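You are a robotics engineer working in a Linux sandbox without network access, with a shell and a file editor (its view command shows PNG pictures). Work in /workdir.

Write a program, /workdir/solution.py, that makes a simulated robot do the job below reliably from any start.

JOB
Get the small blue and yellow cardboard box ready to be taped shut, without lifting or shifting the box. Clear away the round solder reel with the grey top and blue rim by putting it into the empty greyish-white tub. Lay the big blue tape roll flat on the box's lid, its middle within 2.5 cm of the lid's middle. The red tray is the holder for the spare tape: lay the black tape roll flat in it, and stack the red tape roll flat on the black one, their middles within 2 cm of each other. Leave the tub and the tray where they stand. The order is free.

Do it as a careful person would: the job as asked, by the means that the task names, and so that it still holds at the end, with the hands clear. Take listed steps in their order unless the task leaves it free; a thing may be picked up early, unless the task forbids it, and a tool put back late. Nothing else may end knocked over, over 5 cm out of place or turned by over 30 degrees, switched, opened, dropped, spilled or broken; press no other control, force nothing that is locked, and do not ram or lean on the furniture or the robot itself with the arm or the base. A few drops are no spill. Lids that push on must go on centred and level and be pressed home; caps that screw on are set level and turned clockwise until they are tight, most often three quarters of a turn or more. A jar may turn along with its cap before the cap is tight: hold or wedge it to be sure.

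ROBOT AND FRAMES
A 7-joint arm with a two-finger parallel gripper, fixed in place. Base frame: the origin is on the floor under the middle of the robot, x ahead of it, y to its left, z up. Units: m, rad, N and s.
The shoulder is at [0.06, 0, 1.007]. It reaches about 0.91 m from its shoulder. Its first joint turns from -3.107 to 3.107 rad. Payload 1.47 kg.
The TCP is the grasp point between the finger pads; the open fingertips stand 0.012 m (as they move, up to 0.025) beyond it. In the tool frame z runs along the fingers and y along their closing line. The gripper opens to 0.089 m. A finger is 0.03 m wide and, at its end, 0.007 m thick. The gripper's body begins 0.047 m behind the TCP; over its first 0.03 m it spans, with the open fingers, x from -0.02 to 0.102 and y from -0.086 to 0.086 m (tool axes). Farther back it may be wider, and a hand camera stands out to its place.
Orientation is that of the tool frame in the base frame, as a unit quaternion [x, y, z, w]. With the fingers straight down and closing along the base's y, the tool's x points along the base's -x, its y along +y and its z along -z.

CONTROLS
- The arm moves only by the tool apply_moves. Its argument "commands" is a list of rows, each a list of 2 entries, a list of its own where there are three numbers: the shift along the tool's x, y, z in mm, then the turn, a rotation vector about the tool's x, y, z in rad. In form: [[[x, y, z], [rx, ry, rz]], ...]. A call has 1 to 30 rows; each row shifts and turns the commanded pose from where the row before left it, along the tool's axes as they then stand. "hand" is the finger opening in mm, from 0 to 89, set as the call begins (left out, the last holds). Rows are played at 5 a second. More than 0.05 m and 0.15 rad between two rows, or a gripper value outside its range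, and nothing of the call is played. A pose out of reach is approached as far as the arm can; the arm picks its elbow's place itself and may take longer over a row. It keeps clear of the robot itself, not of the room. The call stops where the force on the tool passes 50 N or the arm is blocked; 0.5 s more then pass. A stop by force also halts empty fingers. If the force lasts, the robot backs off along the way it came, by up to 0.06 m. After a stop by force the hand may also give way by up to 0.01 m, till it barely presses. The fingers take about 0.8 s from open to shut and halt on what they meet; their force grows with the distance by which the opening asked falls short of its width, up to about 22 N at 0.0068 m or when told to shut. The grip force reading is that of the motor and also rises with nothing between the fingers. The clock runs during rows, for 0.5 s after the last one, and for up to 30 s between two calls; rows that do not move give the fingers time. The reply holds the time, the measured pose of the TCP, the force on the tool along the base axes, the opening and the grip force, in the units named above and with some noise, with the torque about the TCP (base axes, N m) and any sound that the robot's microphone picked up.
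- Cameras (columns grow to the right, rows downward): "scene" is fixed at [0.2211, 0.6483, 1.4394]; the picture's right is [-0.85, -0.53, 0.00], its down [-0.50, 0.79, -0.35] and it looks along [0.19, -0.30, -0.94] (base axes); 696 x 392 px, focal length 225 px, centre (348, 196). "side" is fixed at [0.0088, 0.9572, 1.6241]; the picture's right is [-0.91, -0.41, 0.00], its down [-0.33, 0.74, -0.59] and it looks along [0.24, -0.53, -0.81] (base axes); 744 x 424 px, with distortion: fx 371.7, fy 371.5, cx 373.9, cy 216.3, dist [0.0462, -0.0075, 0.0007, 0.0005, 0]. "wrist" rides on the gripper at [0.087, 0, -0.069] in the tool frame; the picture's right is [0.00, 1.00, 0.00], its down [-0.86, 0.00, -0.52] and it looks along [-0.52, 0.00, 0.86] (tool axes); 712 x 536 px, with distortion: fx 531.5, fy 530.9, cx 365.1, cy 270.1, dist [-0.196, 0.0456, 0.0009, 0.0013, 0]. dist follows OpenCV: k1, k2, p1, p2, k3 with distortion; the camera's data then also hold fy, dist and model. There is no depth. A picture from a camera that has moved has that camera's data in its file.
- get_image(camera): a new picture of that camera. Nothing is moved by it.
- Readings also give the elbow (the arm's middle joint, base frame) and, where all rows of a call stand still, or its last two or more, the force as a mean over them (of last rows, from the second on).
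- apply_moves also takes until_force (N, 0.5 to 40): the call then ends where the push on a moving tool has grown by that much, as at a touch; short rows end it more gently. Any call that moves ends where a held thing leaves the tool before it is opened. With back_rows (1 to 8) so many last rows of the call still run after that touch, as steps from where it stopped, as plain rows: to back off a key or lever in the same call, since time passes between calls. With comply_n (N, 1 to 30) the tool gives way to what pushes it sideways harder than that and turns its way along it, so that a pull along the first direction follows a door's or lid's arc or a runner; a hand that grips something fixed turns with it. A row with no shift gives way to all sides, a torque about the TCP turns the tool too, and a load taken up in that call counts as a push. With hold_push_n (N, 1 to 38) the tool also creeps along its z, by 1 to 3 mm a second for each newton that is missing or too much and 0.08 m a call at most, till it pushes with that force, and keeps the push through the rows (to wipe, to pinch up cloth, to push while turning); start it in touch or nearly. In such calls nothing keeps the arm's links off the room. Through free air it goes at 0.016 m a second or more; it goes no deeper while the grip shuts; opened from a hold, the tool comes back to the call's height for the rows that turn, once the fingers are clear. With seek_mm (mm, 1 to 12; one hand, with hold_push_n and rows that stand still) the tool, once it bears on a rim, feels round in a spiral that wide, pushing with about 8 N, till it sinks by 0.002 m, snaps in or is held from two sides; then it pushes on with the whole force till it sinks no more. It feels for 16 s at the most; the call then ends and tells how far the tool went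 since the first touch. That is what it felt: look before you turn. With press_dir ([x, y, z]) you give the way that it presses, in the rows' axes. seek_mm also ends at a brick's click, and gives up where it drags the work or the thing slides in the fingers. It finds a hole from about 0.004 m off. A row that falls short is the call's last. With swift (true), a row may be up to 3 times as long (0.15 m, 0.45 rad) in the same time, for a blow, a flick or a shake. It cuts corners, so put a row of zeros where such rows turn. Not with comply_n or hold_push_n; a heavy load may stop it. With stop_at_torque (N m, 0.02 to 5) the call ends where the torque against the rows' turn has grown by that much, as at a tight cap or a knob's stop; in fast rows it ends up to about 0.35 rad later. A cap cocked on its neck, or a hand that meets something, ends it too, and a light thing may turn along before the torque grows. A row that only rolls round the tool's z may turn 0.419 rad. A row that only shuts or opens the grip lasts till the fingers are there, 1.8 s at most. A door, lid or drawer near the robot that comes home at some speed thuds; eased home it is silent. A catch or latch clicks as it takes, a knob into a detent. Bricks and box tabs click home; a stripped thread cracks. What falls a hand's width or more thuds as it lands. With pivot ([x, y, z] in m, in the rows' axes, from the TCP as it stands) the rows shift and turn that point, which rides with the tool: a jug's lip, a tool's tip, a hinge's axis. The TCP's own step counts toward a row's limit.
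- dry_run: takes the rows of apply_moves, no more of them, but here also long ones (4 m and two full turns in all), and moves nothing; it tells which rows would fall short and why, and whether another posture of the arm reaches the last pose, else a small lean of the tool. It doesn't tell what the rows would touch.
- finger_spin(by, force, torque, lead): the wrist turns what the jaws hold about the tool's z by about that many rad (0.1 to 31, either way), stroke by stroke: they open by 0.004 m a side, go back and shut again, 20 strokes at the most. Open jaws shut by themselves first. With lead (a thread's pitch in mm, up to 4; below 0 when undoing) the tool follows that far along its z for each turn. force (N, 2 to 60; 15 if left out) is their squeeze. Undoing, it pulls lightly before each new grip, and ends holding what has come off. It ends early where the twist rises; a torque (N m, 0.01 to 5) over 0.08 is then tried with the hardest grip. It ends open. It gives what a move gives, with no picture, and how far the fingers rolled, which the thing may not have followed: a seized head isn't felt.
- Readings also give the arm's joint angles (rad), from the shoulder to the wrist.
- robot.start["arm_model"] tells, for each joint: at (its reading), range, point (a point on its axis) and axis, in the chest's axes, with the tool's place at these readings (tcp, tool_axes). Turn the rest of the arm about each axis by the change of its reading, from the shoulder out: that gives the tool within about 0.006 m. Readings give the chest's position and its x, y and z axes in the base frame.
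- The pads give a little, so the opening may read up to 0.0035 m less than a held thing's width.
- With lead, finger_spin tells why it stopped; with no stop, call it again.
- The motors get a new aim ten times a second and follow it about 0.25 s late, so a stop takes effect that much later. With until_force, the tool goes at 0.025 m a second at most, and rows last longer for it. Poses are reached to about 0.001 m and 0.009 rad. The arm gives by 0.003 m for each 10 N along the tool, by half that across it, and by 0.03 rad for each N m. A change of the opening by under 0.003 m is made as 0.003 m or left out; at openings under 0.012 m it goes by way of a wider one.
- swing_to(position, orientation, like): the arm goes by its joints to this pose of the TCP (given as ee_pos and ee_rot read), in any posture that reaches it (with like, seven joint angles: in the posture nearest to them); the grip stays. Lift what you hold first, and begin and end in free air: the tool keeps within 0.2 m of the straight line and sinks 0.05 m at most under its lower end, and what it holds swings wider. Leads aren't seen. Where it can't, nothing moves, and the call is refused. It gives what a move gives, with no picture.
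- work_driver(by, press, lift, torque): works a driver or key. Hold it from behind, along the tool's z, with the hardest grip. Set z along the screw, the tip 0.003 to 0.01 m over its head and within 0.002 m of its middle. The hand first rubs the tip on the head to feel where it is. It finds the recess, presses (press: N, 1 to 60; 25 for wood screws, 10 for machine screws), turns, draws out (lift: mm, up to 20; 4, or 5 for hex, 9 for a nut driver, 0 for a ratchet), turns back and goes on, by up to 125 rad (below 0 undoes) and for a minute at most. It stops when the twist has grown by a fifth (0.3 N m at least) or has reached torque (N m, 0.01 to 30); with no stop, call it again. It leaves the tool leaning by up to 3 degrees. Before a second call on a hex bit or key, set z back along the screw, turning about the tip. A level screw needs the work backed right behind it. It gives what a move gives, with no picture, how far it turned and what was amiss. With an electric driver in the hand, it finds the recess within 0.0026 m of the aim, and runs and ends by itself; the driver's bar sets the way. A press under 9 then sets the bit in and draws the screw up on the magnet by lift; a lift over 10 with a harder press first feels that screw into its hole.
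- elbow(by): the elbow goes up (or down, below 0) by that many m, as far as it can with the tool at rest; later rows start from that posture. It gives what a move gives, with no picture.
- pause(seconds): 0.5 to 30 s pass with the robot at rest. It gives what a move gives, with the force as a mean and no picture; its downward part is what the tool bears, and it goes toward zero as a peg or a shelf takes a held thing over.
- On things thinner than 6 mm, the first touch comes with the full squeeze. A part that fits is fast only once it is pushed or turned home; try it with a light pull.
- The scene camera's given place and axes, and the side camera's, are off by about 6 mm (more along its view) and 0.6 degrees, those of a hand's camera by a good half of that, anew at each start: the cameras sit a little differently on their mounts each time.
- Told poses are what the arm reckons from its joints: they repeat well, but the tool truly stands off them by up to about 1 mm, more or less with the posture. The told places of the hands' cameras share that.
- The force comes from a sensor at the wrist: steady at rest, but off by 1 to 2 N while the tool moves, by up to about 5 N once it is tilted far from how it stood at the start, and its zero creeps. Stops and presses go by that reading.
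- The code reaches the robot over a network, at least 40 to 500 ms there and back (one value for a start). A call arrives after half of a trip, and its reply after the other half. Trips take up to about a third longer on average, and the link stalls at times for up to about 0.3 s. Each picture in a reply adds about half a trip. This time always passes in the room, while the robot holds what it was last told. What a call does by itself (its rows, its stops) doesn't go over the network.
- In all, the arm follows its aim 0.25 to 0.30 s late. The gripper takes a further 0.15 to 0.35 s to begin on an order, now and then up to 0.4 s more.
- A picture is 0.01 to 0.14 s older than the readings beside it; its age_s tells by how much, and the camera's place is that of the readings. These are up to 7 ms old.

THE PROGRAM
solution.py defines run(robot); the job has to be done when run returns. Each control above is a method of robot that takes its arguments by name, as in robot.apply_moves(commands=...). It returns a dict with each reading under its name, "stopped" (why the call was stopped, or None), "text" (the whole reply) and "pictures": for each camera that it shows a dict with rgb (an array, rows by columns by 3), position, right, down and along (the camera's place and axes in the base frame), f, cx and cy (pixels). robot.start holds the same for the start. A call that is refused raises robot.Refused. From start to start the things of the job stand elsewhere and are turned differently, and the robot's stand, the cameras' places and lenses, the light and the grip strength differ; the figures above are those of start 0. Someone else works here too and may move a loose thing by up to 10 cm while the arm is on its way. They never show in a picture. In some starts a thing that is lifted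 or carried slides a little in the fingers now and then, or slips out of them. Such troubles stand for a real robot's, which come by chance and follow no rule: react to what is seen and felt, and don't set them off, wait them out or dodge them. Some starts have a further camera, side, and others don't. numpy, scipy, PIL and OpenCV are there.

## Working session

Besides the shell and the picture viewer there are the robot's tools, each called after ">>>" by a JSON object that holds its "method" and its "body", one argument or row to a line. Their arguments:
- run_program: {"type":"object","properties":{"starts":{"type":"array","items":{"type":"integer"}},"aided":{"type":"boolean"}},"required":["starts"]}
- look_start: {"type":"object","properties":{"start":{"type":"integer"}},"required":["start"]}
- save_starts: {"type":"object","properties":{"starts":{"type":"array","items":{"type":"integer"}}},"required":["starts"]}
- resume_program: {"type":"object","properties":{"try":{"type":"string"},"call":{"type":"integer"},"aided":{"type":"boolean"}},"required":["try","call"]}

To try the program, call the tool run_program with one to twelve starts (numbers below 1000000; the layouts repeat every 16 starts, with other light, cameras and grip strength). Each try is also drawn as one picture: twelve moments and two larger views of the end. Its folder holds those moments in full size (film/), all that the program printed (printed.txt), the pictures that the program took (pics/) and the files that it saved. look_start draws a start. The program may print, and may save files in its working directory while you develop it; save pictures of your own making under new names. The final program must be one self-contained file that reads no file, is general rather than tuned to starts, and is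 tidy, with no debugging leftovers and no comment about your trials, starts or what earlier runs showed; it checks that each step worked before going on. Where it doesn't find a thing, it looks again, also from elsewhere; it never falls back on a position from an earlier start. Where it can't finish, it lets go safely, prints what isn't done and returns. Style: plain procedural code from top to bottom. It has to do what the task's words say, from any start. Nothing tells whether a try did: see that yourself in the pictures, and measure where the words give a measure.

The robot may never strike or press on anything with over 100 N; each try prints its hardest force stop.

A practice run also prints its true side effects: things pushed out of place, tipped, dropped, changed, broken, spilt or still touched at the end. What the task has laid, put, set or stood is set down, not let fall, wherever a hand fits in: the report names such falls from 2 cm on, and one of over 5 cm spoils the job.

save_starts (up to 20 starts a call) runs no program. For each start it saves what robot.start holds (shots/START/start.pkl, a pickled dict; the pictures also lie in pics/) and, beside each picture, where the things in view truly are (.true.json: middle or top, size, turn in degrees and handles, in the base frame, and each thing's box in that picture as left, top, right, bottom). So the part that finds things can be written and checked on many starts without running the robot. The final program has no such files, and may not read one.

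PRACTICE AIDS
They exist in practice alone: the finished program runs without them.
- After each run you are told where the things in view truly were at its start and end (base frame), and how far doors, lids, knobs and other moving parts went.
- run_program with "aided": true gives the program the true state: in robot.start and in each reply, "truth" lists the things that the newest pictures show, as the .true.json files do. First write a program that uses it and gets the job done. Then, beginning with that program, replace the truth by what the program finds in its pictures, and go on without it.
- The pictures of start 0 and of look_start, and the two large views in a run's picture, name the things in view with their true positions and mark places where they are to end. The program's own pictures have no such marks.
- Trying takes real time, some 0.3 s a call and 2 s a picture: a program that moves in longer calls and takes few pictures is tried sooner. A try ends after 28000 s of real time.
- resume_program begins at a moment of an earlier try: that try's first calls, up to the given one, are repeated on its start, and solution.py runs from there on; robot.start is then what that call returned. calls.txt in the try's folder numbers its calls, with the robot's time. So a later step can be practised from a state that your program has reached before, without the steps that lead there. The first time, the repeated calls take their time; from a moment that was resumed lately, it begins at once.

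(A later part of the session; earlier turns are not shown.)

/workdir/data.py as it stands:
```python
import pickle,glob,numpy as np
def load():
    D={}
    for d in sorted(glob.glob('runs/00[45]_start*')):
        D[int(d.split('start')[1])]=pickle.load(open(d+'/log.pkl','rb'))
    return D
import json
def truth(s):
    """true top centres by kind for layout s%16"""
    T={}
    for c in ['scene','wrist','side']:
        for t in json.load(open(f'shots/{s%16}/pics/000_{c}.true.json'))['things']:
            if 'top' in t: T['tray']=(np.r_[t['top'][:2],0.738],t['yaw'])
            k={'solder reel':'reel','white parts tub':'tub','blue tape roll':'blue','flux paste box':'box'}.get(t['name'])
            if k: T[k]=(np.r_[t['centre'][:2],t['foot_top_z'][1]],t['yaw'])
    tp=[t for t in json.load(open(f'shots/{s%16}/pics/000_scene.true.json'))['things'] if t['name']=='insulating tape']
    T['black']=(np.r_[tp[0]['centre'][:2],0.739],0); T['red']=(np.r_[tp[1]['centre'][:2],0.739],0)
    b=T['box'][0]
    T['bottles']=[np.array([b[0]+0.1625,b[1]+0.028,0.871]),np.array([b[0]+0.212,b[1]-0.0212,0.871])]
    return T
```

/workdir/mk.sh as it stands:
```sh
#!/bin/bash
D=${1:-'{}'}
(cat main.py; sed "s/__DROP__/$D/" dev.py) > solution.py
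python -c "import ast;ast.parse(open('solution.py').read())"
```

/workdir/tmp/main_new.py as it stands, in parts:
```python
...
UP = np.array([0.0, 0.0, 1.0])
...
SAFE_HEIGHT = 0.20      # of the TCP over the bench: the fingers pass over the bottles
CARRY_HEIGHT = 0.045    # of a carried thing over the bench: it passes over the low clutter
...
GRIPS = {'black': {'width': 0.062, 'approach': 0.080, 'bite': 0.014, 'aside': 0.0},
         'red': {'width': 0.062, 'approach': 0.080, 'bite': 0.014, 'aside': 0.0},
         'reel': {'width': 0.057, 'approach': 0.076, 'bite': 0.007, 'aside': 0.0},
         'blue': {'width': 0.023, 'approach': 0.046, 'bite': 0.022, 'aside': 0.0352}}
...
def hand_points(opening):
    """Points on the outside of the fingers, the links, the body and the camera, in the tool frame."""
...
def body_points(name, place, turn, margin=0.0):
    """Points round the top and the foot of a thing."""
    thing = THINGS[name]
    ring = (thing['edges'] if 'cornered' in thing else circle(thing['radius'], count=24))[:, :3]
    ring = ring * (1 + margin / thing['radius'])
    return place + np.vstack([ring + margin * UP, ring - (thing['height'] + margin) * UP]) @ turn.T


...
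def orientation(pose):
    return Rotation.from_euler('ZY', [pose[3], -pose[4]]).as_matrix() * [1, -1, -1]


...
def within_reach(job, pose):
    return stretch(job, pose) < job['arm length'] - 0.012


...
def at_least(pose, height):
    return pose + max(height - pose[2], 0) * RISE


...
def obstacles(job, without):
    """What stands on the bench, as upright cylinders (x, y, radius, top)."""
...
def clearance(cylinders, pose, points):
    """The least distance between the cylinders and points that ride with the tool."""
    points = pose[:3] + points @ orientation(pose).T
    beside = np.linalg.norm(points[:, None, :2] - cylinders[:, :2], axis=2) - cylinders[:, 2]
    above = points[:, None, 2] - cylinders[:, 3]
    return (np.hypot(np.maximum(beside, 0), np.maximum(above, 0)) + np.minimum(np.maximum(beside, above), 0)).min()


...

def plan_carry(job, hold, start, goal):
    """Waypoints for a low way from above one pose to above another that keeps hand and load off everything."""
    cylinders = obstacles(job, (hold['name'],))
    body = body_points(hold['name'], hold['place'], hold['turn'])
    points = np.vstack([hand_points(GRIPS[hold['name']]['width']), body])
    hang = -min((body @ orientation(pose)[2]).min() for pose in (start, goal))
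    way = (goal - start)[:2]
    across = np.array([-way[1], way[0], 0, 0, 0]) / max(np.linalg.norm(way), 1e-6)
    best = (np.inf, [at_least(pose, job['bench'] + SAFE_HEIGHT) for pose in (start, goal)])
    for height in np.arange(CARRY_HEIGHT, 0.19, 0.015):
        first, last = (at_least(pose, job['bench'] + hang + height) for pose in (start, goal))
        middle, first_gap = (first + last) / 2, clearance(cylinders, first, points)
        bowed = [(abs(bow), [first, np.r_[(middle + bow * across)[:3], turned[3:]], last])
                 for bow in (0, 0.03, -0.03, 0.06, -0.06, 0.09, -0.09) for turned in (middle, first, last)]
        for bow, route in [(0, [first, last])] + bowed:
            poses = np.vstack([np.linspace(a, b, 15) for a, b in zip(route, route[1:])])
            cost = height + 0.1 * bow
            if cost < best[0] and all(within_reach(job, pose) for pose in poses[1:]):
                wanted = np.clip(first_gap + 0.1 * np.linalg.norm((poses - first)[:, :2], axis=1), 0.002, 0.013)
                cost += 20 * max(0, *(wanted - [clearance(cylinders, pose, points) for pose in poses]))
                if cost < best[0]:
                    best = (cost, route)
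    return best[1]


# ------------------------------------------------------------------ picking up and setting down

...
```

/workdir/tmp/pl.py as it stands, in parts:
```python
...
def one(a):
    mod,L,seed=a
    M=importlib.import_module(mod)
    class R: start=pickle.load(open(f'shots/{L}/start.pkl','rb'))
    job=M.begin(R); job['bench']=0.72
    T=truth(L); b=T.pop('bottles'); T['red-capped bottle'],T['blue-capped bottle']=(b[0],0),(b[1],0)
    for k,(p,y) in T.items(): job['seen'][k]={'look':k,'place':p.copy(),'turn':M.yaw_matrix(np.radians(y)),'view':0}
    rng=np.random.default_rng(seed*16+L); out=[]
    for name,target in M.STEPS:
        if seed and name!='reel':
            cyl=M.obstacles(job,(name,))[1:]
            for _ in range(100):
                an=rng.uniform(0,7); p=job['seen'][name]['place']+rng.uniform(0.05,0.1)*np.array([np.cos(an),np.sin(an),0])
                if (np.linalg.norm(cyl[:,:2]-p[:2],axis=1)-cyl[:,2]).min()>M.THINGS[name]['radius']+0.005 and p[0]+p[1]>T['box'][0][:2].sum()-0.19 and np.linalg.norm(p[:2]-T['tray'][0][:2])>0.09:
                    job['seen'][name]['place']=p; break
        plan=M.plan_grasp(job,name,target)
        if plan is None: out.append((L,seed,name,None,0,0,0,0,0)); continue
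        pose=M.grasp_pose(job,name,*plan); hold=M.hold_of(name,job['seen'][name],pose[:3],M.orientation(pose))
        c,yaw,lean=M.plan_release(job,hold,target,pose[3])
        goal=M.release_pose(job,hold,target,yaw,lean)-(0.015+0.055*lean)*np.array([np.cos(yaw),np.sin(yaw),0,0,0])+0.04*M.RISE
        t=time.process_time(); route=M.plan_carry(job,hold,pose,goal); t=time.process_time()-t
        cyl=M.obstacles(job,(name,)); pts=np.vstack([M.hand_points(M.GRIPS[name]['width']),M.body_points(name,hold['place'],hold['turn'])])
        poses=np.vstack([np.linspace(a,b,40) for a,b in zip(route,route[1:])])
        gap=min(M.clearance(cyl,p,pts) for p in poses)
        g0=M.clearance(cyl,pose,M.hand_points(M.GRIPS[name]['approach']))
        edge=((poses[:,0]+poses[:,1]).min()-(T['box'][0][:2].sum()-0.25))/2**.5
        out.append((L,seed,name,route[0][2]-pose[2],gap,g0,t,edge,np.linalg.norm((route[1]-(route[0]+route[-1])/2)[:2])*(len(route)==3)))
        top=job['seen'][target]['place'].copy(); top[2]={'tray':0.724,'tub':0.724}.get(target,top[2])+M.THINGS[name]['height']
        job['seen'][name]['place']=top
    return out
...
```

```bash
cd /workdir && python - <<'E'
s=open('main.py').read()
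old=s[s.index("def plan_carry("):s.index("# ------------------------------------------------------------------ picking up")]
new='''def routes(first, last):
    """The straight way between two poses and ways with one bend, each with how far it swerves."""
    way = last - first
    length = np.linalg.norm(way[:2])
    found = [(0.0, [first, last])]
    for swerve in (0.0, 0.03, -0.03, 0.06, -0.06, 0.09, -0.09):
        if abs(swerve) < 0.45 * length:
            aside = swerve / length * np.cross(UP, way[:3])
            found += [(abs(swerve), [first, first + np.r_[share * way[:3] + aside, turned * way[3:]], last])
                      for share in (0.5, 0.25) for turned in (share, 0, 1)]
    return found


def plan_carry(job, hold, start, goal):
    """Waypoints for a low way from above one pose to above another that keeps hand and load off everything."""
    cylinders = obstacles(job, (hold['name'], 'tray'))
    body = body_points(hold['name'], hold['place'], hold['turn'])
    points = np.vstack([hand_points(GRIPS[hold['name']]['width']), body])
    hang = -min((body @ orientation(pose)[2]).min() for pose in (start, goal))
    best = (np.inf, [at_least(pose, job['bench'] + SAFE_HEIGHT) for pose in (start, goal)])
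    for height in np.arange(CARRY_HEIGHT, 0.19, 0.015):
        first, last = (at_least(pose, job['bench'] + hang + height) for pose in (start, goal))
        first_gap = clearance(cylinders, first, points)
        for swerve, route in routes(first, last):
            poses = np.vstack([np.linspace(a, b, 20) for a, b in zip(route, route[1:])])
            cost = height + 0.1 * swerve
            if cost < best[0] and all(within_reach(job, pose) for pose in poses[1:]):
                wanted = np.clip(first_gap + 0.15 * np.linalg.norm((poses - first)[:, :2], axis=1), 0.004, 0.013)
                cost += 20 * max(0, *(wanted - [clearance(cylinders, pose, points) for pose in poses]))
                if cost < best[0]:
                    best = (cost, route)
    return best[1]


'''
open('tmp/main_new.py','w').write(s.replace(old,new))
E
sed -i 's/np.linalg.norm((route\[1\]-(route\[0\]+route\[-1\])\/2)\[:2\])\*(len(route)==3)/abs(np.cross((route[1]-route[0])[:3]*[1,1,0],(route[-1]-route[0])[:3]*[1,1,0])[2])\/np.linalg.norm((route[-1]-route[0])[:2])/' tmp/pl.py; OMP_NUM_THREADS=1 timeout 550 python tmp/pl.py main_new
```

```text
main_new n 320 noplan 0 high 2 maxtime 5.59741806000001
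   (1, 1, 'blue') [0.045 0.013 0.034 0.728 0.061 0.06 ]
   (1, 3, 'red') [0.045 0.004 0.004 0.64  0.159 0.06 ]
   (1, 4, 'red') [0.045 0.017 0.016 0.622 0.156 0.06 ]
   (4, 2, 'black') [ 4.500e-02  2.000e-03 -3.000e-03  3.741e+00  1.600e-02  6.000e-02]
   (6, 2, 'blue') [0.045 0.006 0.028 0.035 0.162 0.   ]
   (8, 4, 'black') [0.045 0.004 0.004 0.57  0.032 0.   ]
   (11, 0, 'black') [0.045 0.013 0.023 0.975 0.035 0.09 ]
   (11, 1, 'red') [0.075 0.011 0.008 2.335 0.025 0.   ]
   (11, 2, 'red') [0.045 0.016 0.016 0.944 0.025 0.09 ]
   (11, 3, 'black') [0.045 0.016 0.029 0.541 0.039 0.06 ]
   (11, 3, 'red') [0.045 0.021 0.024 0.631 0.021 0.06 ]
   (11, 4, 'black') [0.105 0.015 0.012 5.597 0.025 0.09 ]
```

```bash
cd /workdir && cp tmp/main_new.py main.py && ./mk.sh
```

```text
(no output)
```

>>> {"method": "run_program", "body": {
  "starts": [91,107,81,97,78,90,88,84]
}}

```text
start 91: the program ran to its end; ended at 224 s after 149 calls; force stops 0; side effects: none; picture: runs/022_start91/film.png
truly, at the start (base frame, m): solder reel middle [0.283, 0.495, 0.762], turned 135.0 degrees; white parts tub middle [0.052, 0.779, 0.75], turned 117.0 degrees; blue tape roll middle [0.067, 0.586, 0.735], turned -1.0 degrees; flux paste box middle [0.283, 0.495, 0.735], turned 135.0 degrees; insulating tape middle [0.605, 0.441, 0.729], turned 58.0 degrees; red parts tray top [0.238, 0.365, 0.724], turned 129.0 degrees; insulating tape middle [0.43, 0.383, 0.729], turned 15.0 degrees; lid middle [0.445, 0.523, 0.863], turned -45.0 degrees; red parts tray middle [0.238, 0.365, 0.729], turned 129.0 degrees; lid middle [0.495, 0.474, 0.863], turned -45.0 degrees; alcohol bottle middle [0.445, 0.523, 0.794], turned -45.0 degrees; glass dish middle [0.387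, 0.578, 0.737], turned 135.0 degrees; distilled water bottle middle [0.495, 0.474, 0.794], turned -45.0 degrees; board scrubbing brush middle [0.245, 0.677, 0.728], turned 135.0 degrees; scorched short fuse middle [0.281, 0.715, 0.725], turned 143.0 degrees
truly, at the end (base frame, m): solder reel middle [0.053, 0.777, 0.736], turned 105.0 degrees; white parts tub middle [0.052, 0.779, 0.75], turned 117.0 degrees; blue tape roll middle [0.285, 0.49, 0.765], turned -23.0 degrees; flux paste box middle [0.281, 0.487, 0.735], turned 138.0 degrees; insulating tape middle [0.238, 0.365, 0.733], turned 52.0 degrees; red parts tray top [0.238, 0.365, 0.724], turned 129.0 degrees; insulating tape middle [0.238, 0.365, 0.752], turned 62.0 degrees; lid middle [0.445, 0.523, 0.863], turned -45.0 degrees; lid middle [0.495, 0.474, 0.863], turned -45.0 degrees; alcohol bottle middle [0.445, 0.523, 0.794], turned -45.0 degrees; glass dish middle [0.387, 0.578, 0.737], turned 135.0 degrees; red parts tray middle [0.238, 0.365, 0.729], turned 129.0 degrees; distilled water bottle middle [0.495, 0.474, 0.794], turned -45.0 degrees; board scrubbing brush middle [0.245, 0.677, 0.728], turned 135.0 degrees; smoky plastic pot middle [0.491, 0.68, 0.745], turned 135.0 degrees; transistor packet middle [0.537, 0.594, 0.728], turned 135.0 degrees
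The solder reel slipped out of the fingers.
The solder reel slipped out of the fingers.

start 107: the program ran to its end; ended at 197 s after 125 calls; force stops 0; side effects: none; picture: runs/022_start107/film.png
truly, at the start (base frame, m): solder reel middle [0.283, 0.495, 0.762], turned 135.0 degrees; white parts tub middle [0.052, 0.779, 0.75], turned 117.0 degrees; blue tape roll middle [0.067, 0.586, 0.735], turned -1.0 degrees; flux paste box middle [0.283, 0.495, 0.735], turned 135.0 degrees; insulating tape middle [0.605, 0.441, 0.729], turned 58.0 degrees; red parts tray top [0.238, 0.365, 0.724], turned 129.0 degrees; insulating tape middle [0.43, 0.383, 0.729], turned 15.0 degrees; red parts tray middle [0.238, 0.365, 0.729], turned 129.0 degrees; lid middle [0.445, 0.523, 0.863], turned -45.0 degrees
truly, at the end (base frame, m): solder reel middle [0.049, 0.776, 0.736], turned 170.0 degrees; white parts tub middle [0.052, 0.779, 0.75], turned 117.0 degrees; blue tape roll middle [0.282, 0.494, 0.765], turned -18.0 degrees; flux paste box middle [0.283, 0.495, 0.735], turned 135.0 degrees; insulating tape middle [0.237, 0.365, 0.733], turned 109.0 degrees; red parts tray top [0.238, 0.365, 0.724], turned 129.0 degrees; insulating tape middle [0.237, 0.365, 0.752], turned 73.0 degrees; lid middle [0.445, 0.523, 0.863], turned -45.0 degrees; lid middle [0.495, 0.474, 0.863], turned -45.0 degrees; alcohol bottle middle [0.445, 0.523, 0.794], turned -45.0 degrees; glass dish middle [0.387, 0.578, 0.737], turned 135.0 degrees; red parts tray middle [0.238, 0.365, 0.729], turned 129.0 degrees; distilled water bottle middle [0.495, 0.474, 0.794], turned -45.0 degrees; board scrubbing brush middle [0.245, 0.677, 0.728], turned 135.0 degrees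; smoky plastic pot middle [0.491, 0.68, 0.745], turned 135.0 degrees; transistor packet middle [0.537, 0.594, 0.728], turned 135.0 degrees
truly, parts that move: wire clip jaw turns from 0 (shut) to 26 (open) degrees: -0 at the start, -0 to -0 on the way, -0 at the end; temperature dial turns from -120 (shut) to 120 (open) degrees: -120 at the start, -120 to -120 on the way, -120 at the end
The solder reel slipped out of the fingers.

start 81: the program ran to its end; ended at 190 s after 116 calls; force stops 0; side effects: none; picture: runs/022_start81/film.png
truly, at the start (base frame, m): solder reel middle [0.389, 0.46, 0.762], turned 135.0 degrees; white parts tub middle [0.326, 0.556, 0.75], turned 170.0 degrees; blue tape roll middle [0.213, 0.473, 0.735], turned -130.0 degrees; flux paste box middle [0.389, 0.46, 0.735], turned 135.0 degrees; insulating tape middle [0.716, 0.142, 0.729], turned 8.0 degrees; red parts tray top [0.518, 0.335, 0.724], turned 17.0 degrees; insulating tape middle [0.718, 0.353, 0.729], turned -161.0 degrees; lid middle [0.601, 0.438, 0.863], turned -45.0 degrees; lid middle [0.552, 0.488, 0.863], turned -45.0 degrees; red parts tray middle [0.518, 0.335, 0.729], turned 17.0 degrees; distilled water bottle middle [0.601, 0.438, 0.794], turned -45.0 degrees; alcohol bottle middle [0.552, 0.488, 0.794], turned -45.0 degrees
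truly, at the end (base frame, m): solder reel middle [0.326, 0.558, 0.736], turned 123.0 degrees; white parts tub middle [0.325, 0.556, 0.75], turned 169.0 degrees; blue tape roll middle [0.389, 0.461, 0.765], turned -149.0 degrees; flux paste box middle [0.389, 0.46, 0.735], turned 135.0 degrees; insulating tape middle [0.519, 0.336, 0.733], turned -8.0 degrees; red parts tray top [0.518, 0.335, 0.724], turned 17.0 degrees; insulating tape middle [0.519, 0.337, 0.752], turned 174.0 degrees; lid middle [0.552, 0.488, 0.863], turned -45.0 degrees; lid middle [0.601, 0.438, 0.863], turned -45.0 degrees; alcohol bottle middle [0.552, 0.488, 0.794], turned -45.0 degrees; glass dish middle [0.493, 0.542, 0.737], turned 135.0 degrees; distilled water bottle middle [0.601, 0.438, 0.794], turned -45.0 degrees; board scrubbing brush middle [0.351, 0.641, 0.728], turned 135.0 degrees; red parts tray middle [0.518, 0.335, 0.729], turned 17.0 degrees; smoky plastic pot middle [0.598, 0.644, 0.745], turned 135.0 degrees; transistor packet middle [0.643, 0.559, 0.728], turned 135.0 degrees
truly, parts that move: wire clip jaw turns from 0 (shut) to 26 (open) degrees: -0 at the start, -0 to -0 on the way, -0 at the end

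start 97: the program ran to its end; ended at 181 s after 110 calls; force stops 0; side effects: none; picture: runs/022_start97/film.png
truly, at the start (base frame, m): solder reel middle [0.389, 0.46, 0.762], turned 135.0 degrees; white parts tub middle [0.326, 0.556, 0.75], turned 170.0 degrees; blue tape roll middle [0.213, 0.473, 0.735], turned -130.0 degrees; flux paste box middle [0.389, 0.46, 0.735], turned 135.0 degrees; insulating tape middle [0.716, 0.142, 0.729], turned 8.0 degrees; red parts tray top [0.518, 0.335, 0.724], turned 17.0 degrees; insulating tape middle [0.718, 0.353, 0.729], turned -161.0 degrees; lid middle [0.601, 0.438, 0.863], turned -45.0 degrees; lid middle [0.552, 0.488, 0.863], turned -45.0 degrees; red parts tray middle [0.518, 0.335, 0.729], turned 17.0 degrees; distilled water bottle middle [0.601, 0.438, 0.794], turned -45.0 degrees; alcohol bottle middle [0.552, 0.488, 0.794], turned -45.0 degrees; glass dish middle [0.493, 0.542, 0.737], turned 135.0 degrees; disc thermostat middle [0.764, 0.262, 0.729], turned 135.0 degrees; transistor packet middle [0.643, 0.559, 0.728], turned 135.0 degrees; new short pink fuse middle [0.781, 0.279, 0.727], turned 135.0 degrees
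truly, at the end (base frame, m): solder reel middle [0.326, 0.557, 0.736], turned 121.0 degrees; white parts tub middle [0.326, 0.557, 0.75], turned 170.0 degrees; blue tape roll middle [0.388, 0.459, 0.765], turned -148.0 degrees; flux paste box middle [0.389, 0.46, 0.735], turned 135.0 degrees; insulating tape middle [0.518, 0.336, 0.733], turned -5.0 degrees; red parts tray top [0.518, 0.335, 0.724], turned 17.0 degrees; insulating tape middle [0.518, 0.337, 0.752], turned 173.0 degrees; lid middle [0.552, 0.488, 0.863], turned -45.0 degrees; lid middle [0.601, 0.438, 0.863], turned -45.0 degrees; alcohol bottle middle [0.552, 0.488, 0.794], turned -45.0 degrees; glass dish middle [0.493, 0.542, 0.737], turned 135.0 degrees; distilled water bottle middle [0.601, 0.438, 0.794], turned -45.0 degrees; board scrubbing brush middle [0.351, 0.641, 0.728], turned 135.0 degrees; red parts tray middle [0.518, 0.335, 0.729], turned 17.0 degrees; scorched short fuse middle [0.387, 0.68, 0.725], turned 143.0 degrees; smoky plastic pot middle [0.598, 0.644, 0.745], turned 135.0 degrees
truly, parts that move: wire clip jaw turns from 0 (shut) to 26 (open) degrees: -0 at the start, -0 to -0 on the way, -0 at the end

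start 78: the program ran to its end; ended at 195 s after 122 calls; force stops 0; side effects: none; picture: runs/022_start78/film.png
truly, at the start (base frame, m): solder reel middle [0.354, 0.495, 0.762], turned 135.0 degrees; white parts tub middle [0.044, 0.723, 0.75], turned -171.0 degrees; blue tape roll middle [0.205, 0.467, 0.735], turned -42.0 degrees; flux paste box middle [0.354, 0.495, 0.735], turned 135.0 degrees; insulating tape middle [0.618, 0.375, 0.729], turned 52.0 degrees; red parts tray top [0.395, 0.351, 0.724], turned -132.0 degrees; insulating tape middle [0.552, 0.229, 0.729], turned 34.0 degrees; red parts tray middle [0.395, 0.351, 0.729], turned -132.0 degrees; lid middle [0.516, 0.523, 0.863], turned -45.0 degrees; lid middle [0.566, 0.474, 0.863], turned -45.0 degrees; alcohol bottle middle [0.516, 0.523, 0.794], turned -45.0 degrees; distilled water bottle middle [0.566, 0.474, 0.794], turned -45.0 degrees; glass dish middle [0.458, 0.578, 0.737], turned 135.0 degrees; board scrubbing brush middle [0.316, 0.677, 0.728], turned 135.0 degrees
truly, at the end (base frame, m): solder reel middle [0.043, 0.722, 0.736], turned 168.0 degrees; white parts tub middle [0.044, 0.723, 0.75], turned -171.0 degrees; blue tape roll middle [0.353, 0.494, 0.765], turned -52.0 degrees; flux paste box middle [0.353, 0.495, 0.735], turned 135.0 degrees; insulating tape middle [0.395, 0.351, 0.733], turned 35.0 degrees; red parts tray top [0.395, 0.351, 0.724], turned -132.0 degrees; insulating tape middle [0.394, 0.351, 0.752], turned 57.0 degrees; lid middle [0.516, 0.523, 0.863], turned -45.0 degrees; lid middle [0.566, 0.474, 0.863], turned -45.0 degrees; alcohol bottle middle [0.516, 0.523, 0.794], turned -45.0 degrees; glass dish middle [0.458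, 0.578, 0.737], turned 135.0 degrees; distilled water bottle middle [0.566, 0.474, 0.794], turned -45.0 degrees; red parts tray middle [0.395, 0.351, 0.729], turned -132.0 degrees; board scrubbing brush middle [0.316, 0.677, 0.728], turned 135.0 degrees; scorched short fuse middle [0.351, 0.715, 0.725], turned 143.0 degrees; smoky plastic pot middle [0.562, 0.68, 0.745], turned 135.0 degrees

start 90: the program ran to its end; ended at 192 s after 108 calls; force stops 0; side effects: none; picture: runs/022_start90/film.png
truly, at the start (base frame, m): solder reel middle [0.354, 0.495, 0.762], turned 135.0 degrees; white parts tub middle [0.052, 0.625, 0.75], turned -24.0 degrees; blue tape roll middle [0.176, 0.521, 0.735], turned 150.0 degrees; flux paste box middle [0.354, 0.495, 0.735], turned 135.0 degrees; insulating tape middle [0.655, 0.244, 0.729], turned -145.0 degrees; red parts tray top [0.445, 0.38, 0.724], turned 131.0 degrees; insulating tape middle [0.674, 0.373, 0.729], turned 14.0 degrees; board scrubbing brush middle [0.316, 0.677, 0.728], turned 135.0 degrees
truly, at the end (base frame, m): solder reel middle [0.052, 0.625, 0.736], turned 167.0 degrees; white parts tub middle [0.052, 0.625, 0.75], turned -24.0 degrees; blue tape roll middle [0.354, 0.494, 0.765], turned 132.0 degrees; flux paste box middle [0.354, 0.495, 0.735], turned 135.0 degrees; insulating tape middle [0.445, 0.381, 0.733], turned -168.0 degrees; red parts tray top [0.445, 0.38, 0.724], turned 131.0 degrees; insulating tape middle [0.447, 0.381, 0.752], turned 43.0 degrees; lid middle [0.516, 0.523, 0.863], turned -45.0 degrees; lid middle [0.566, 0.474, 0.863], turned -45.0 degrees; alcohol bottle middle [0.516, 0.523, 0.794], turned -45.0 degrees; glass dish middle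 [0.458, 0.578, 0.737], turned 135.0 degrees; distilled water bottle middle [0.566, 0.474, 0.794], turned -45.0 degrees; red parts tray middle [0.445, 0.38, 0.729], turned 131.0 degrees; board scrubbing brush middle [0.316, 0.677, 0.728], turned 135.0 degrees; smoky plastic pot middle [0.562, 0.68, 0.745], turned 135.0 degrees; transistor packet middle [0.608, 0.594, 0.728], turned 135.0 degrees

start 88: the program ran to its end; ended at 197 s after 125 calls; force stops 0; side effects: none; picture: runs/022_start88/film.png
truly, at the start (base frame, m): solder reel middle [0.354, 0.424, 0.762], turned 135.0 degrees; white parts tub middle [0.141, 0.636, 0.75], turned -135.0 degrees; blue tape roll middle [0.197, 0.513, 0.735], turned 129.0 degrees; flux paste box middle [0.354, 0.424, 0.735], turned 135.0 degrees; insulating tape middle [0.477, 0.375, 0.729], turned 20.0 degrees; red parts tray top [0.371, 0.243, 0.724], turned -112.0 degrees; insulating tape middle [0.489, 0.134, 0.729], turned 56.0 degrees; lid middle [0.516, 0.453, 0.863], turned -45.0 degrees; red parts tray middle [0.371, 0.243, 0.729], turned -112.0 degrees; lid middle [0.566, 0.403, 0.863], turned -45.0 degrees; alcohol bottle middle [0.516, 0.453, 0.794], turned -45.0 degrees; distilled water bottle middle [0.566, 0.403, 0.794], turned -45.0 degrees; glass dish middle [0.458, 0.507, 0.737], turned 135.0 degrees; board scrubbing brush middle [0.316, 0.606, 0.728], turned 135.0 degrees; scorched short fuse middle [0.351, 0.644, 0.725], turned 143.0 degrees
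truly, at the end (base frame, m): solder reel middle [0.143, 0.633, 0.736], turned -161.0 degrees; white parts tub middle [0.141, 0.634, 0.75], turned -133.0 degrees; blue tape roll middle [0.353, 0.421, 0.765], turned 111.0 degrees; flux paste box middle [0.354, 0.424, 0.735], turned 135.0 degrees; insulating tape middle [0.372, 0.242, 0.733], turned 68.0 degrees; red parts tray top [0.371, 0.243, 0.724], turned -112.0 degrees; insulating tape middle [0.37, 0.241, 0.752], turned 77.0 degrees; lid middle [0.516, 0.453, 0.863], turned -45.0 degrees; lid middle [0.566, 0.403, 0.863], turned -45.0 degrees; alcohol bottle middle [0.516, 0.453, 0.794], turned -45.0 degrees; glass dish middle [0.458, 0.507, 0.737], turned 135.0 degrees; distilled water bottle middle [0.566, 0.403, 0.794], turned -45.0 degrees; board scrubbing brush middle [0.316, 0.606, 0.728], turned 135.0 degrees; red parts tray middle [0.371, 0.243, 0.729], turned -112.0 degrees; scorched short fuse middle [0.351, 0.644, 0.725], turned 143.0 degrees; smoky plastic pot middle [0.562, 0.609, 0.745], turned 135.0 degrees
The solder reel slipped out of the fingers.

start 84: the program ran to its end; ended at 204 s after 109 calls; force stops 0; side effects: none; picture: runs/022_start84/film.png
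truly, at the start (base frame, m): solder reel middle [0.354, 0.566, 0.762], turned 135.0 degrees; white parts tub middle [0.071, 0.808, 0.75], turned 61.0 degrees; blue tape roll middle [0.088, 0.652, 0.735], turned -33.0 degrees; flux paste box middle [0.354, 0.566, 0.735], turned 135.0 degrees; insulating tape middle [0.614, 0.461, 0.729], turned 128.0 degrees; red parts tray top [0.397, 0.385, 0.724], turned -148.0 degrees; insulating tape middle [0.558, 0.226, 0.729], turned 88.0 degrees; lid middle [0.566, 0.544, 0.863], turned -45.0 degrees; red parts tray middle [0.397, 0.385, 0.729], turned -148.0 degrees; lid middle [0.516, 0.594, 0.863], turned -45.0 degrees; distilled water bottle middle [0.566, 0.544, 0.794], turned -45.0 degrees; alcohol bottle middle [0.516, 0.594, 0.794], turned -45.0 degrees; glass dish middle [0.458, 0.648, 0.737], turned 135.0 degrees; disc thermostat middle [0.728, 0.368, 0.729], turned 135.0 degrees
truly, at the end (base frame, m): solder reel middle [0.07, 0.809, 0.736], turned 163.0 degrees; white parts tub middle [0.071, 0.808, 0.75], turned 61.0 degrees; blue tape roll middle [0.354, 0.567, 0.765], turned -59.0 degrees; flux paste box middle [0.354, 0.566, 0.735], turned 135.0 degrees; insulating tape middle [0.397, 0.385, 0.733], turned 107.0 degrees; red parts tray top [0.397, 0.385, 0.724], turned -148.0 degrees; insulating tape middle [0.397, 0.385, 0.752], turned 113.0 degrees; lid middle [0.516, 0.594, 0.863], turned -45.0 degrees; lid middle [0.566, 0.544, 0.863], turned -45.0 degrees; alcohol bottle middle [0.516, 0.594, 0.794], turned -45.0 degrees; glass dish middle [0.458, 0.648, 0.737], turned 135.0 degrees; distilled water bottle middle [0.566, 0.544, 0.794], turned -45.0 degrees; board scrubbing brush middle [0.316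, 0.747, 0.728], turned 135.0 degrees; red parts tray middle [0.397, 0.385, 0.729], turned -148.0 degrees; scorched short fuse middle [0.351, 0.786, 0.725], turned 143.0 degrees; smoky plastic pot middle [0.562, 0.75, 0.745], turned 135.0 degrees
truly, parts that move: wire clip jaw turns from 0 (shut) to 26 (open) degrees: -0 at the start, -0 to -0 on the way, -0 at the end
```

```bash
cd /workdir && wc -l main.py && ls && sed -n 1,260p main.py
```

```text
1025 main.py
data.py
dev.py
dv.sh
explib.py
logm.py
main.py
mk.sh
mm.py
mont.py
off.py
pics
runs
shots
show.py
solution.py
start0
tmp
vis.py
"""Clears the solder reel into the tub, lays the blue roll on the box and stacks the spare tapes in the tray.

Everything is found with the hand camera, by fitting outlines of known size to the edges in its pictures.
A pose of the tool is (x, y, z, yaw, lean): yaw is the heading of the camera's side of the hand, and lean
tips the fingers that way, which lengthens the reach.
"""
import cv2
import numpy as np
from scipy.spatial.transform import Rotation

UP = np.array([0.0, 0.0, 1.0])
RISE = np.array([0.0, 0.0, 1.0, 0.0, 0.0])
STILL = [[0.0, 0.0, 0.0], [0.0, 0.0, 0.0]]
STEPS = [('black', 'tray'), ('red', 'black'), ('reel', 'tub'), ('blue', 'box')]
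NAMES = {'black': 'black tape', 'red': 'red tape', 'reel': 'solder reel', 'blue': 'blue roll'}
PLACES = {'tray': 'into the tray', 'black': 'onto the black tape', 'tub': 'into the tub', 'box': 'onto the box'}

CAMERA_AT = np.array([0.0869, 0.0, -0.0696])
CAMERA_AXES = np.array([[0.0, -0.8558, -0.5173], [1.0, 0.0, 0.0], [0.0, -0.5173, 0.8558]])
CAMERA_DOWN = 0.54      # the lean at which the camera looks straight down
WIDE_OPEN = 0.089
SAFE_HEIGHT = 0.20      # of the TCP over the bench: the fingers pass over the bottles
CARRY_HEIGHT = 0.045    # of a carried thing over the bench: it passes over the low clutter
TRAY_FLOOR = 0.004

# width: what the jaws take; approach: their opening on the way down; bite: how far the pads reach below the
# top; aside: how far the thing's middle lies from the TCP. The blue roll is too wide and is taken by its wall.
GRIPS = {'black': {'width': 0.062, 'approach': 0.080, 'bite': 0.014, 'aside': 0.0},
         'red': {'width': 0.062, 'approach': 0.080, 'bite': 0.014, 'aside': 0.0},
         'reel': {'width': 0.057, 'approach': 0.076, 'bite': 0.007, 'aside': 0.0},
         'blue': {'width': 0.023, 'approach': 0.046, 'bite': 0.022, 'aside': 0.0352}}


# ------------------------------------------------------------------ outlines of the things and of the hand

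GREEN, VALUE, RED, BLUE, HUE = range(5)


def circle(radius, channel=GREEN, sign=1, count=48):
    """Edge points as rows (x, y, z, tangent, channel); sign is 1 where the inside is the brighter side."""
    angle = np.arange(count) * 2 * np.pi / count
    c, s, o = np.cos(angle), np.sin(angle), np.zeros(count)
    return np.column_stack([radius * c, radius * s, o, -sign * s, sign * c, o, o + channel])


def line(start, end, channel, count):
    """Edge points along a line whose left side is the brighter one."""
    start, end = np.array(start, float), np.array(end, float)
    along = (end - start) / np.linalg.norm(end - start)
    return np.array([[*point, *along, channel] for point in np.linspace(start, end, count)])


def rectangle(length, width, corner, channel):
    a, b, c = length / 2, width / 2, corner
    sides = [((c - a, -b), (a - c, -b)), ((a, c - b), (a, b - c)),
             ((a - c, b), (c - a, b)), ((-a, b - c), (-a, c - b))]
    return np.vstack([line((*start, 0), (*end, 0), channel, 20) for start, end in sides])


TAPE_CORE = np.vstack([circle(0.0204), circle(0.01715, sign=-1)])

# A thing's place is the middle of its top. rests: heights over the bench at which to look for its foot;
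# face: a radius at which it shows its colour; slop: how far the picture's edges may lie off its outline.
# It is known by the edges on its top, or else by the silhouette of a drum (radius, length, waist, channel).
THINGS = {
    'black': {'radius': 0.031, 'height': 0.019, 'rests': (0.002, 0.026), 'face': 0.026, 'edges': TAPE_CORE},
    'red': {'radius': 0.031, 'height': 0.019, 'rests': (0.002, 0.026), 'face': 0.026,
            'edges': np.vstack([TAPE_CORE, circle(0.0311, RED)])},
    'blue': {'radius': 0.047, 'height': 0.030, 'rests': (0.0, 0.015, 0.030), 'face': 0.039,
             'edges': np.vstack([circle(0.0305), circle(0.0278, sign=-1), circle(0.0468, BLUE)])},
    'reel': {'radius': 0.0285, 'height': 0.024, 'rests': (0.004, 0.030), 'face': 0.027,
             'edges': np.vstack([circle(0.0255), circle(0.0255, BLUE, -1), circle(0.0068, RED, count=12)])},
    'upturned reel': {'radius': 0.0285, 'height': 0.024, 'rests': (0.004, 0.020), 'face': 0.020,
                      'edges': np.vstack([circle(0.0285, VALUE, count=36), circle(0.0285, BLUE, count=36),
                                          circle(0.0027, VALUE, -1, count=24)])},
    'standing reel': {'radius': 0.0285, 'height': 0.024, 'rests': (0.005,), 'face': 0.027, 'slop': 0.001,
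                      'drum': (0.0285, 0.024, 0.0265, HUE)},
    'tub': {'radius': 0.042, 'height': 0.060, 'rests': (0.0,), 'face': 0.036,
            'edges': np.vstack([circle(0.0417, count=72), circle(0.0383, sign=-1, count=36)])},
    'box': {'radius': 0.040, 'height': 0.030, 'rests': (0.0,), 'face': 0.038, 'cornered': True,
            'edges': rectangle(0.080, 0.090, 0.003, VALUE)},
    'tray': {'radius': 0.055, 'height': 0.018, 'rests': (0.0,), 'face': 0.048, 'cornered': True, 'slop': 0.0012,
             'edges': rectangle(0.110, 0.115, 0.014, RED)},
    'red-capped bottle': {'radius': 0.027, 'height': 0.151, 'rests': (0.0,), 'face': 0.008, 'slop': 0.001,
                          'drum': (0.015, 0.016, 0.015, RED)},
    'blue-capped bottle': {'radius': 0.027, 'height': 0.151, 'rests': (0.0,), 'face': 0.008, 'slop': 0.001,
                           'drum': (0.015, 0.016, 0.015, HUE)},
}


def tip_length(opening):
    """How far the fingertips stand beyond the TCP; they swing on links of 55 mm."""
    return np.sqrt(0.055 ** 2 - (opening / 2 - 0.009) ** 2) - 0.030


def finger_outline(opening):
    """The fingers' outline as the hand camera sees it, in the tool frame."""
    y, z = opening / 2, tip_length(opening)
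    right = np.vstack([line((0.0145, y + 0.003, z - 0.0015), (0.0145, y + 0.0055, z - 0.0015), VALUE, 8),
                       line((0.016, y + 0.0065, z - 0.005), (0.016, y + 0.0065, z - 0.013), VALUE, 10),
                       line((-0.010, y, z - 0.001), (0.011, y, z - 0.001), VALUE, 14),
                       line((-0.015, y, z - 0.018), (-0.015, y, z - 0.006), VALUE, 10)])
    return np.vstack([right, right * [1, -1, 1, -1, 1, -1, 1]])


def hand_points(opening):
    """Points on the outside of the fingers, the links, the body and the camera, in the tool frame."""
    y, z = opening / 2, tip_length(opening)
    slices = [(-0.015, 0.015, y + 0.007, z), (-0.012, 0.012, y + 0.014, z - 0.012),
              (-0.015, 0.015, y + 0.018, z - 0.04), (-0.008, 0.008, 0.060 + 0.3 * opening, -0.045),
              (-0.008, 0.008, 0.060 + 0.3 * opening, -0.075)]
    points = [(x, side * half, depth) for back, front, half, depth in slices
              for x in (back, 0.0, front) for side in (-1, 1)]
    blocks = [(-0.027, 0.027, 0.055, -0.047), (-0.033, 0.033, 0.055, -0.09), (-0.038, 0.038, 0.052, -0.13),
              (-0.040, 0.040, 0.058, -0.17), (-0.057, -0.03, 0.019, -0.08), (-0.057, -0.03, 0.019, -0.12),
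              (0.07, 0.112, 0.018, -0.06), (0.03, 0.112, 0.018, -0.10)]
    points += [(x, across, depth) for back, front, half, depth in blocks
               for x in np.linspace(back, front, 4) for across in np.linspace(-half, half, 5)]
    return np.array(points)


def body_points(name, place, turn, margin=0.0):
    """Points round the top and the foot of a thing."""
    thing = THINGS[name]
    ring = (thing['edges'] if 'cornered' in thing else circle(thing['radius'], count=24))[:, :3]
    ring = ring * (1 + margin / thing['radius'])
    return place + np.vstack([ring + margin * UP, ring - (thing['height'] + margin) * UP]) @ turn.T


def tipped_turns(*tilts):
    return [Rotation.from_rotvec(tilt * way[:3]).as_matrix() for tilt in tilts for way in circle(1.0, count=19)]


def yaw_matrix(yaw):
    return Rotation.from_rotvec(yaw * UP).as_matrix()


def orientation(pose):
    return Rotation.from_euler('ZY', [pose[3], -pose[4]]).as_matrix() * [1, -1, -1]


# ------------------------------------------------------------------ finding things in pictures

def project(view, points):
    """The pixels of points in the base frame."""
    local = (points - view['place']) @ view['axes']
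    depth = np.maximum(local[..., 2], 0.01)
    x, y = local[..., 0] / depth, local[..., 1] / depth
    k1, k2, p1, p2, k3 = view['dist']
    r2 = x * x + y * y
    gain = 1 + r2 * (k1 + r2 * (k2 + r2 * k3))
    u = x * gain + 2 * p1 * x * y + p2 * (r2 + 2 * x * x)
    v = y * gain + 2 * p2 * x * y + p1 * (r2 + 2 * y * y)
    return np.clip(np.stack([u, v], -1) * view['focal'] + view['centre'], -9999, 9999)


def sample(image, pixels):
    """An image's values at a grid of pixels; 0 outside it."""
    return cv2.remap(image, pixels.astype(np.float32), None, cv2.INTER_LINEAR)


def hide(view, points):
    """Marks the part of the picture that a convex body covers."""
    cv2.fillConvexPoly(view['free'], cv2.convexHull(project(view, points).round().astype(np.int32)), 0)


def make_view(picture, opening, mount_error):
    """A hand camera picture with its geometry, its colour channels and the part the fingers leave free."""
    axes = np.column_stack([picture[key] for key in ('right', 'down', 'along')])
    tool = Rotation.from_matrix(axes @ CAMERA_AXES.T).as_matrix()
    r, g, b = np.moveaxis(cv2.GaussianBlur(picture['rgb'].astype(np.float32), (0, 0), 0.7), -1, 0)
    view = {'place': picture['position'] + tool @ mount_error, 'axes': axes,
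            'tcp': picture['position'] - tool @ CAMERA_AT, 'tool': tool,
            'focal': np.array([picture['f'], picture.get('fy', picture['f'])]),
            'centre': np.array([picture['cx'], picture['cy']]) - 0.5, 'dist': picture.get('dist', np.zeros(5)),
            'rgb': picture['rgb'], 'free': np.ones(r.shape, np.float32),
            'channels': [g, np.maximum(np.maximum(r, g), b), r - np.maximum(g, b), b - np.maximum(r, g),
                         200 * (b - r) / (b + 25)]}
    profile = ((-0.001, 0.001), (0.008, 0.001), (0.013, -0.015), (0.025, -0.05), (-0.001, -0.05))
    for side in (-1, 1):
        finger = [(x, side * (opening / 2 + y), tip_length(opening) + z) for x in (-0.017, 0.017) for y, z in profile]
        hide(view, view['tcp'] + np.array(finger) @ tool.T)
    return view


def measure_edges(view, edges, place, turn, span):
    """For each point of an outline: its pixel, the way to its bright side, the offset and the strength of the
    picture's edge within about span pixels, and whether the point is in view."""
    points = place + edges[:, :3] @ turn.T
    pixels = project(view, points)
    along = project(view, points + 0.0005 * edges[:, 3:6] @ turn.T) - pixels
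    normal = along[:, ::-1] * [1, -1] / (np.linalg.norm(along, axis=1, keepdims=True) + 1e-9)
    steps = np.arange(-2 * np.ceil(span) - 3, 2 * np.ceil(span) + 4) / 2
    probes = pixels[:, None] + steps[None, :, None] * normal[:, None]
    profile = np.zeros(probes.shape[:2], np.float32)
    for channel in np.unique(edges[:, 6]).astype(int):
        rows = edges[:, 6] == channel
        profile[rows] = sample(view['channels'][channel], probes[rows])
    free = sample(view['free'], probes) > 0.99
    slope = (profile[:, 4:] - profile[:, :-4]) * (free[:, 4:] & free[:, :-4])
    before, at, after, steps = slope[:, :-2], slope[:, 1:-1], slope[:, 2:], steps[3:-3]
    peaks = at * (at >= before) * (at > after) * np.exp(-0.5 * (steps / span) ** 2)
    best = np.arange(len(edges)), peaks.argmax(1)
    bend = np.minimum(before[best] - 2 * at[best] + after[best], -1e-6)
    offset = steps[best[1]] + np.clip(0.25 * (before[best] - after[best]) / bend, -0.25, 0.25)
    middle = free.shape[1] // 2
    shown = free[:, middle - 4:middle + 5].all(1)
    return pixels, normal, offset, at[best] * (peaks[best] > 0) * shown, shown


def fit(view, edges, place, turn, slack, spans, tolerance=0.0005):
    """Moves an outline onto the picture's edges; slack tells what shifts (m) and turns (rad) are likely.
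    Returns its pose, the share of its visible points that lie on an edge, and the share that is visible."""
    slack, change = np.array(slack, float), np.zeros(6)

    def moved(by):
        return place + by[:3] * slack[:3], turn @ Rotation.from_rotvec(by[3:] * slack[3:]).as_matrix()

    for span in spans:
        pixels, normal, offset, strength, _ = measure_edges(view, edges, *moved(change), span)
        nudged = [moved(change + nudge) for nudge in 1e-3 * np.eye(6)]
        jacobian = np.column_stack([((project(view, p + edges[:, :3] @ r.T) - pixels) * normal).sum(1) / 1e-3
                                    for p, r in nudged])
        step = np.zeros(6)
        for scale in (span, span / 2, span / 4, span / 4):
            weight = np.clip(strength / 15, 0, 1) / (1 + ((offset - jacobian @ step) / scale) ** 2) ** 2 / span ** 2
            step = np.linalg.solve(jacobian.T @ (jacobian * weight[:, None]) + np.eye(6),
                                   jacobian.T @ (weight * offset) - change)
        change = change + step
    end_place, end_turn = moved(change)
    limit = max(1.0, tolerance * view['focal'][0] / np.linalg.norm(end_place - view['place']))
    _, _, offset, strength, shown = measure_edges(view, edges, end_place, end_turn, limit + 2)
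    agree = np.clip(strength / 12, 0, 1) * (np.abs(offset) < limit)
    return end_place, end_turn, agree.sum() / max(shown.sum(), 1), shown.mean()


def find_mount_error(pictures, opening):
    """How the camera sits off its told place, from where it sees the fingers against a changing background."""
    view = make_view(dict(pictures[0], rgb=np.max([p['rgb'] for p in pictures], 0)), opening, np.zeros(3))
    view['free'][:] = 1
    place, _, match, _ = fit(view, finger_outline(opening), view['tcp'], view['tool'],
                             [0.01, 0.01, 0.01, 0, 0, 0], (30, 20, 12, 6, 4, 4))
    return view['tool'].T @ (view['tcp'] - place) * (match > 0.6)


def plane_pixels(view, centre, half, cell):
    """A square grid on the level plane through centre, and its pixels."""
    axis = np.arange(-round(half / cell), round(half / cell) + 1) * cell
    grid = np.stack(np.broadcast_arrays(axis[None, :], axis[:, None], 0.0), -1) + centre
    return grid, project(view, grid)


def gaze_point(view, height):
    along = view['axes'][:, 2]
    return view['place'] + along * (height - view['place'][2]) / along[2]


def find_bench_height(views):
    """The height of the plane on which neighbouring pictures show the same grain."""
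    def agreement(height, cell):
```

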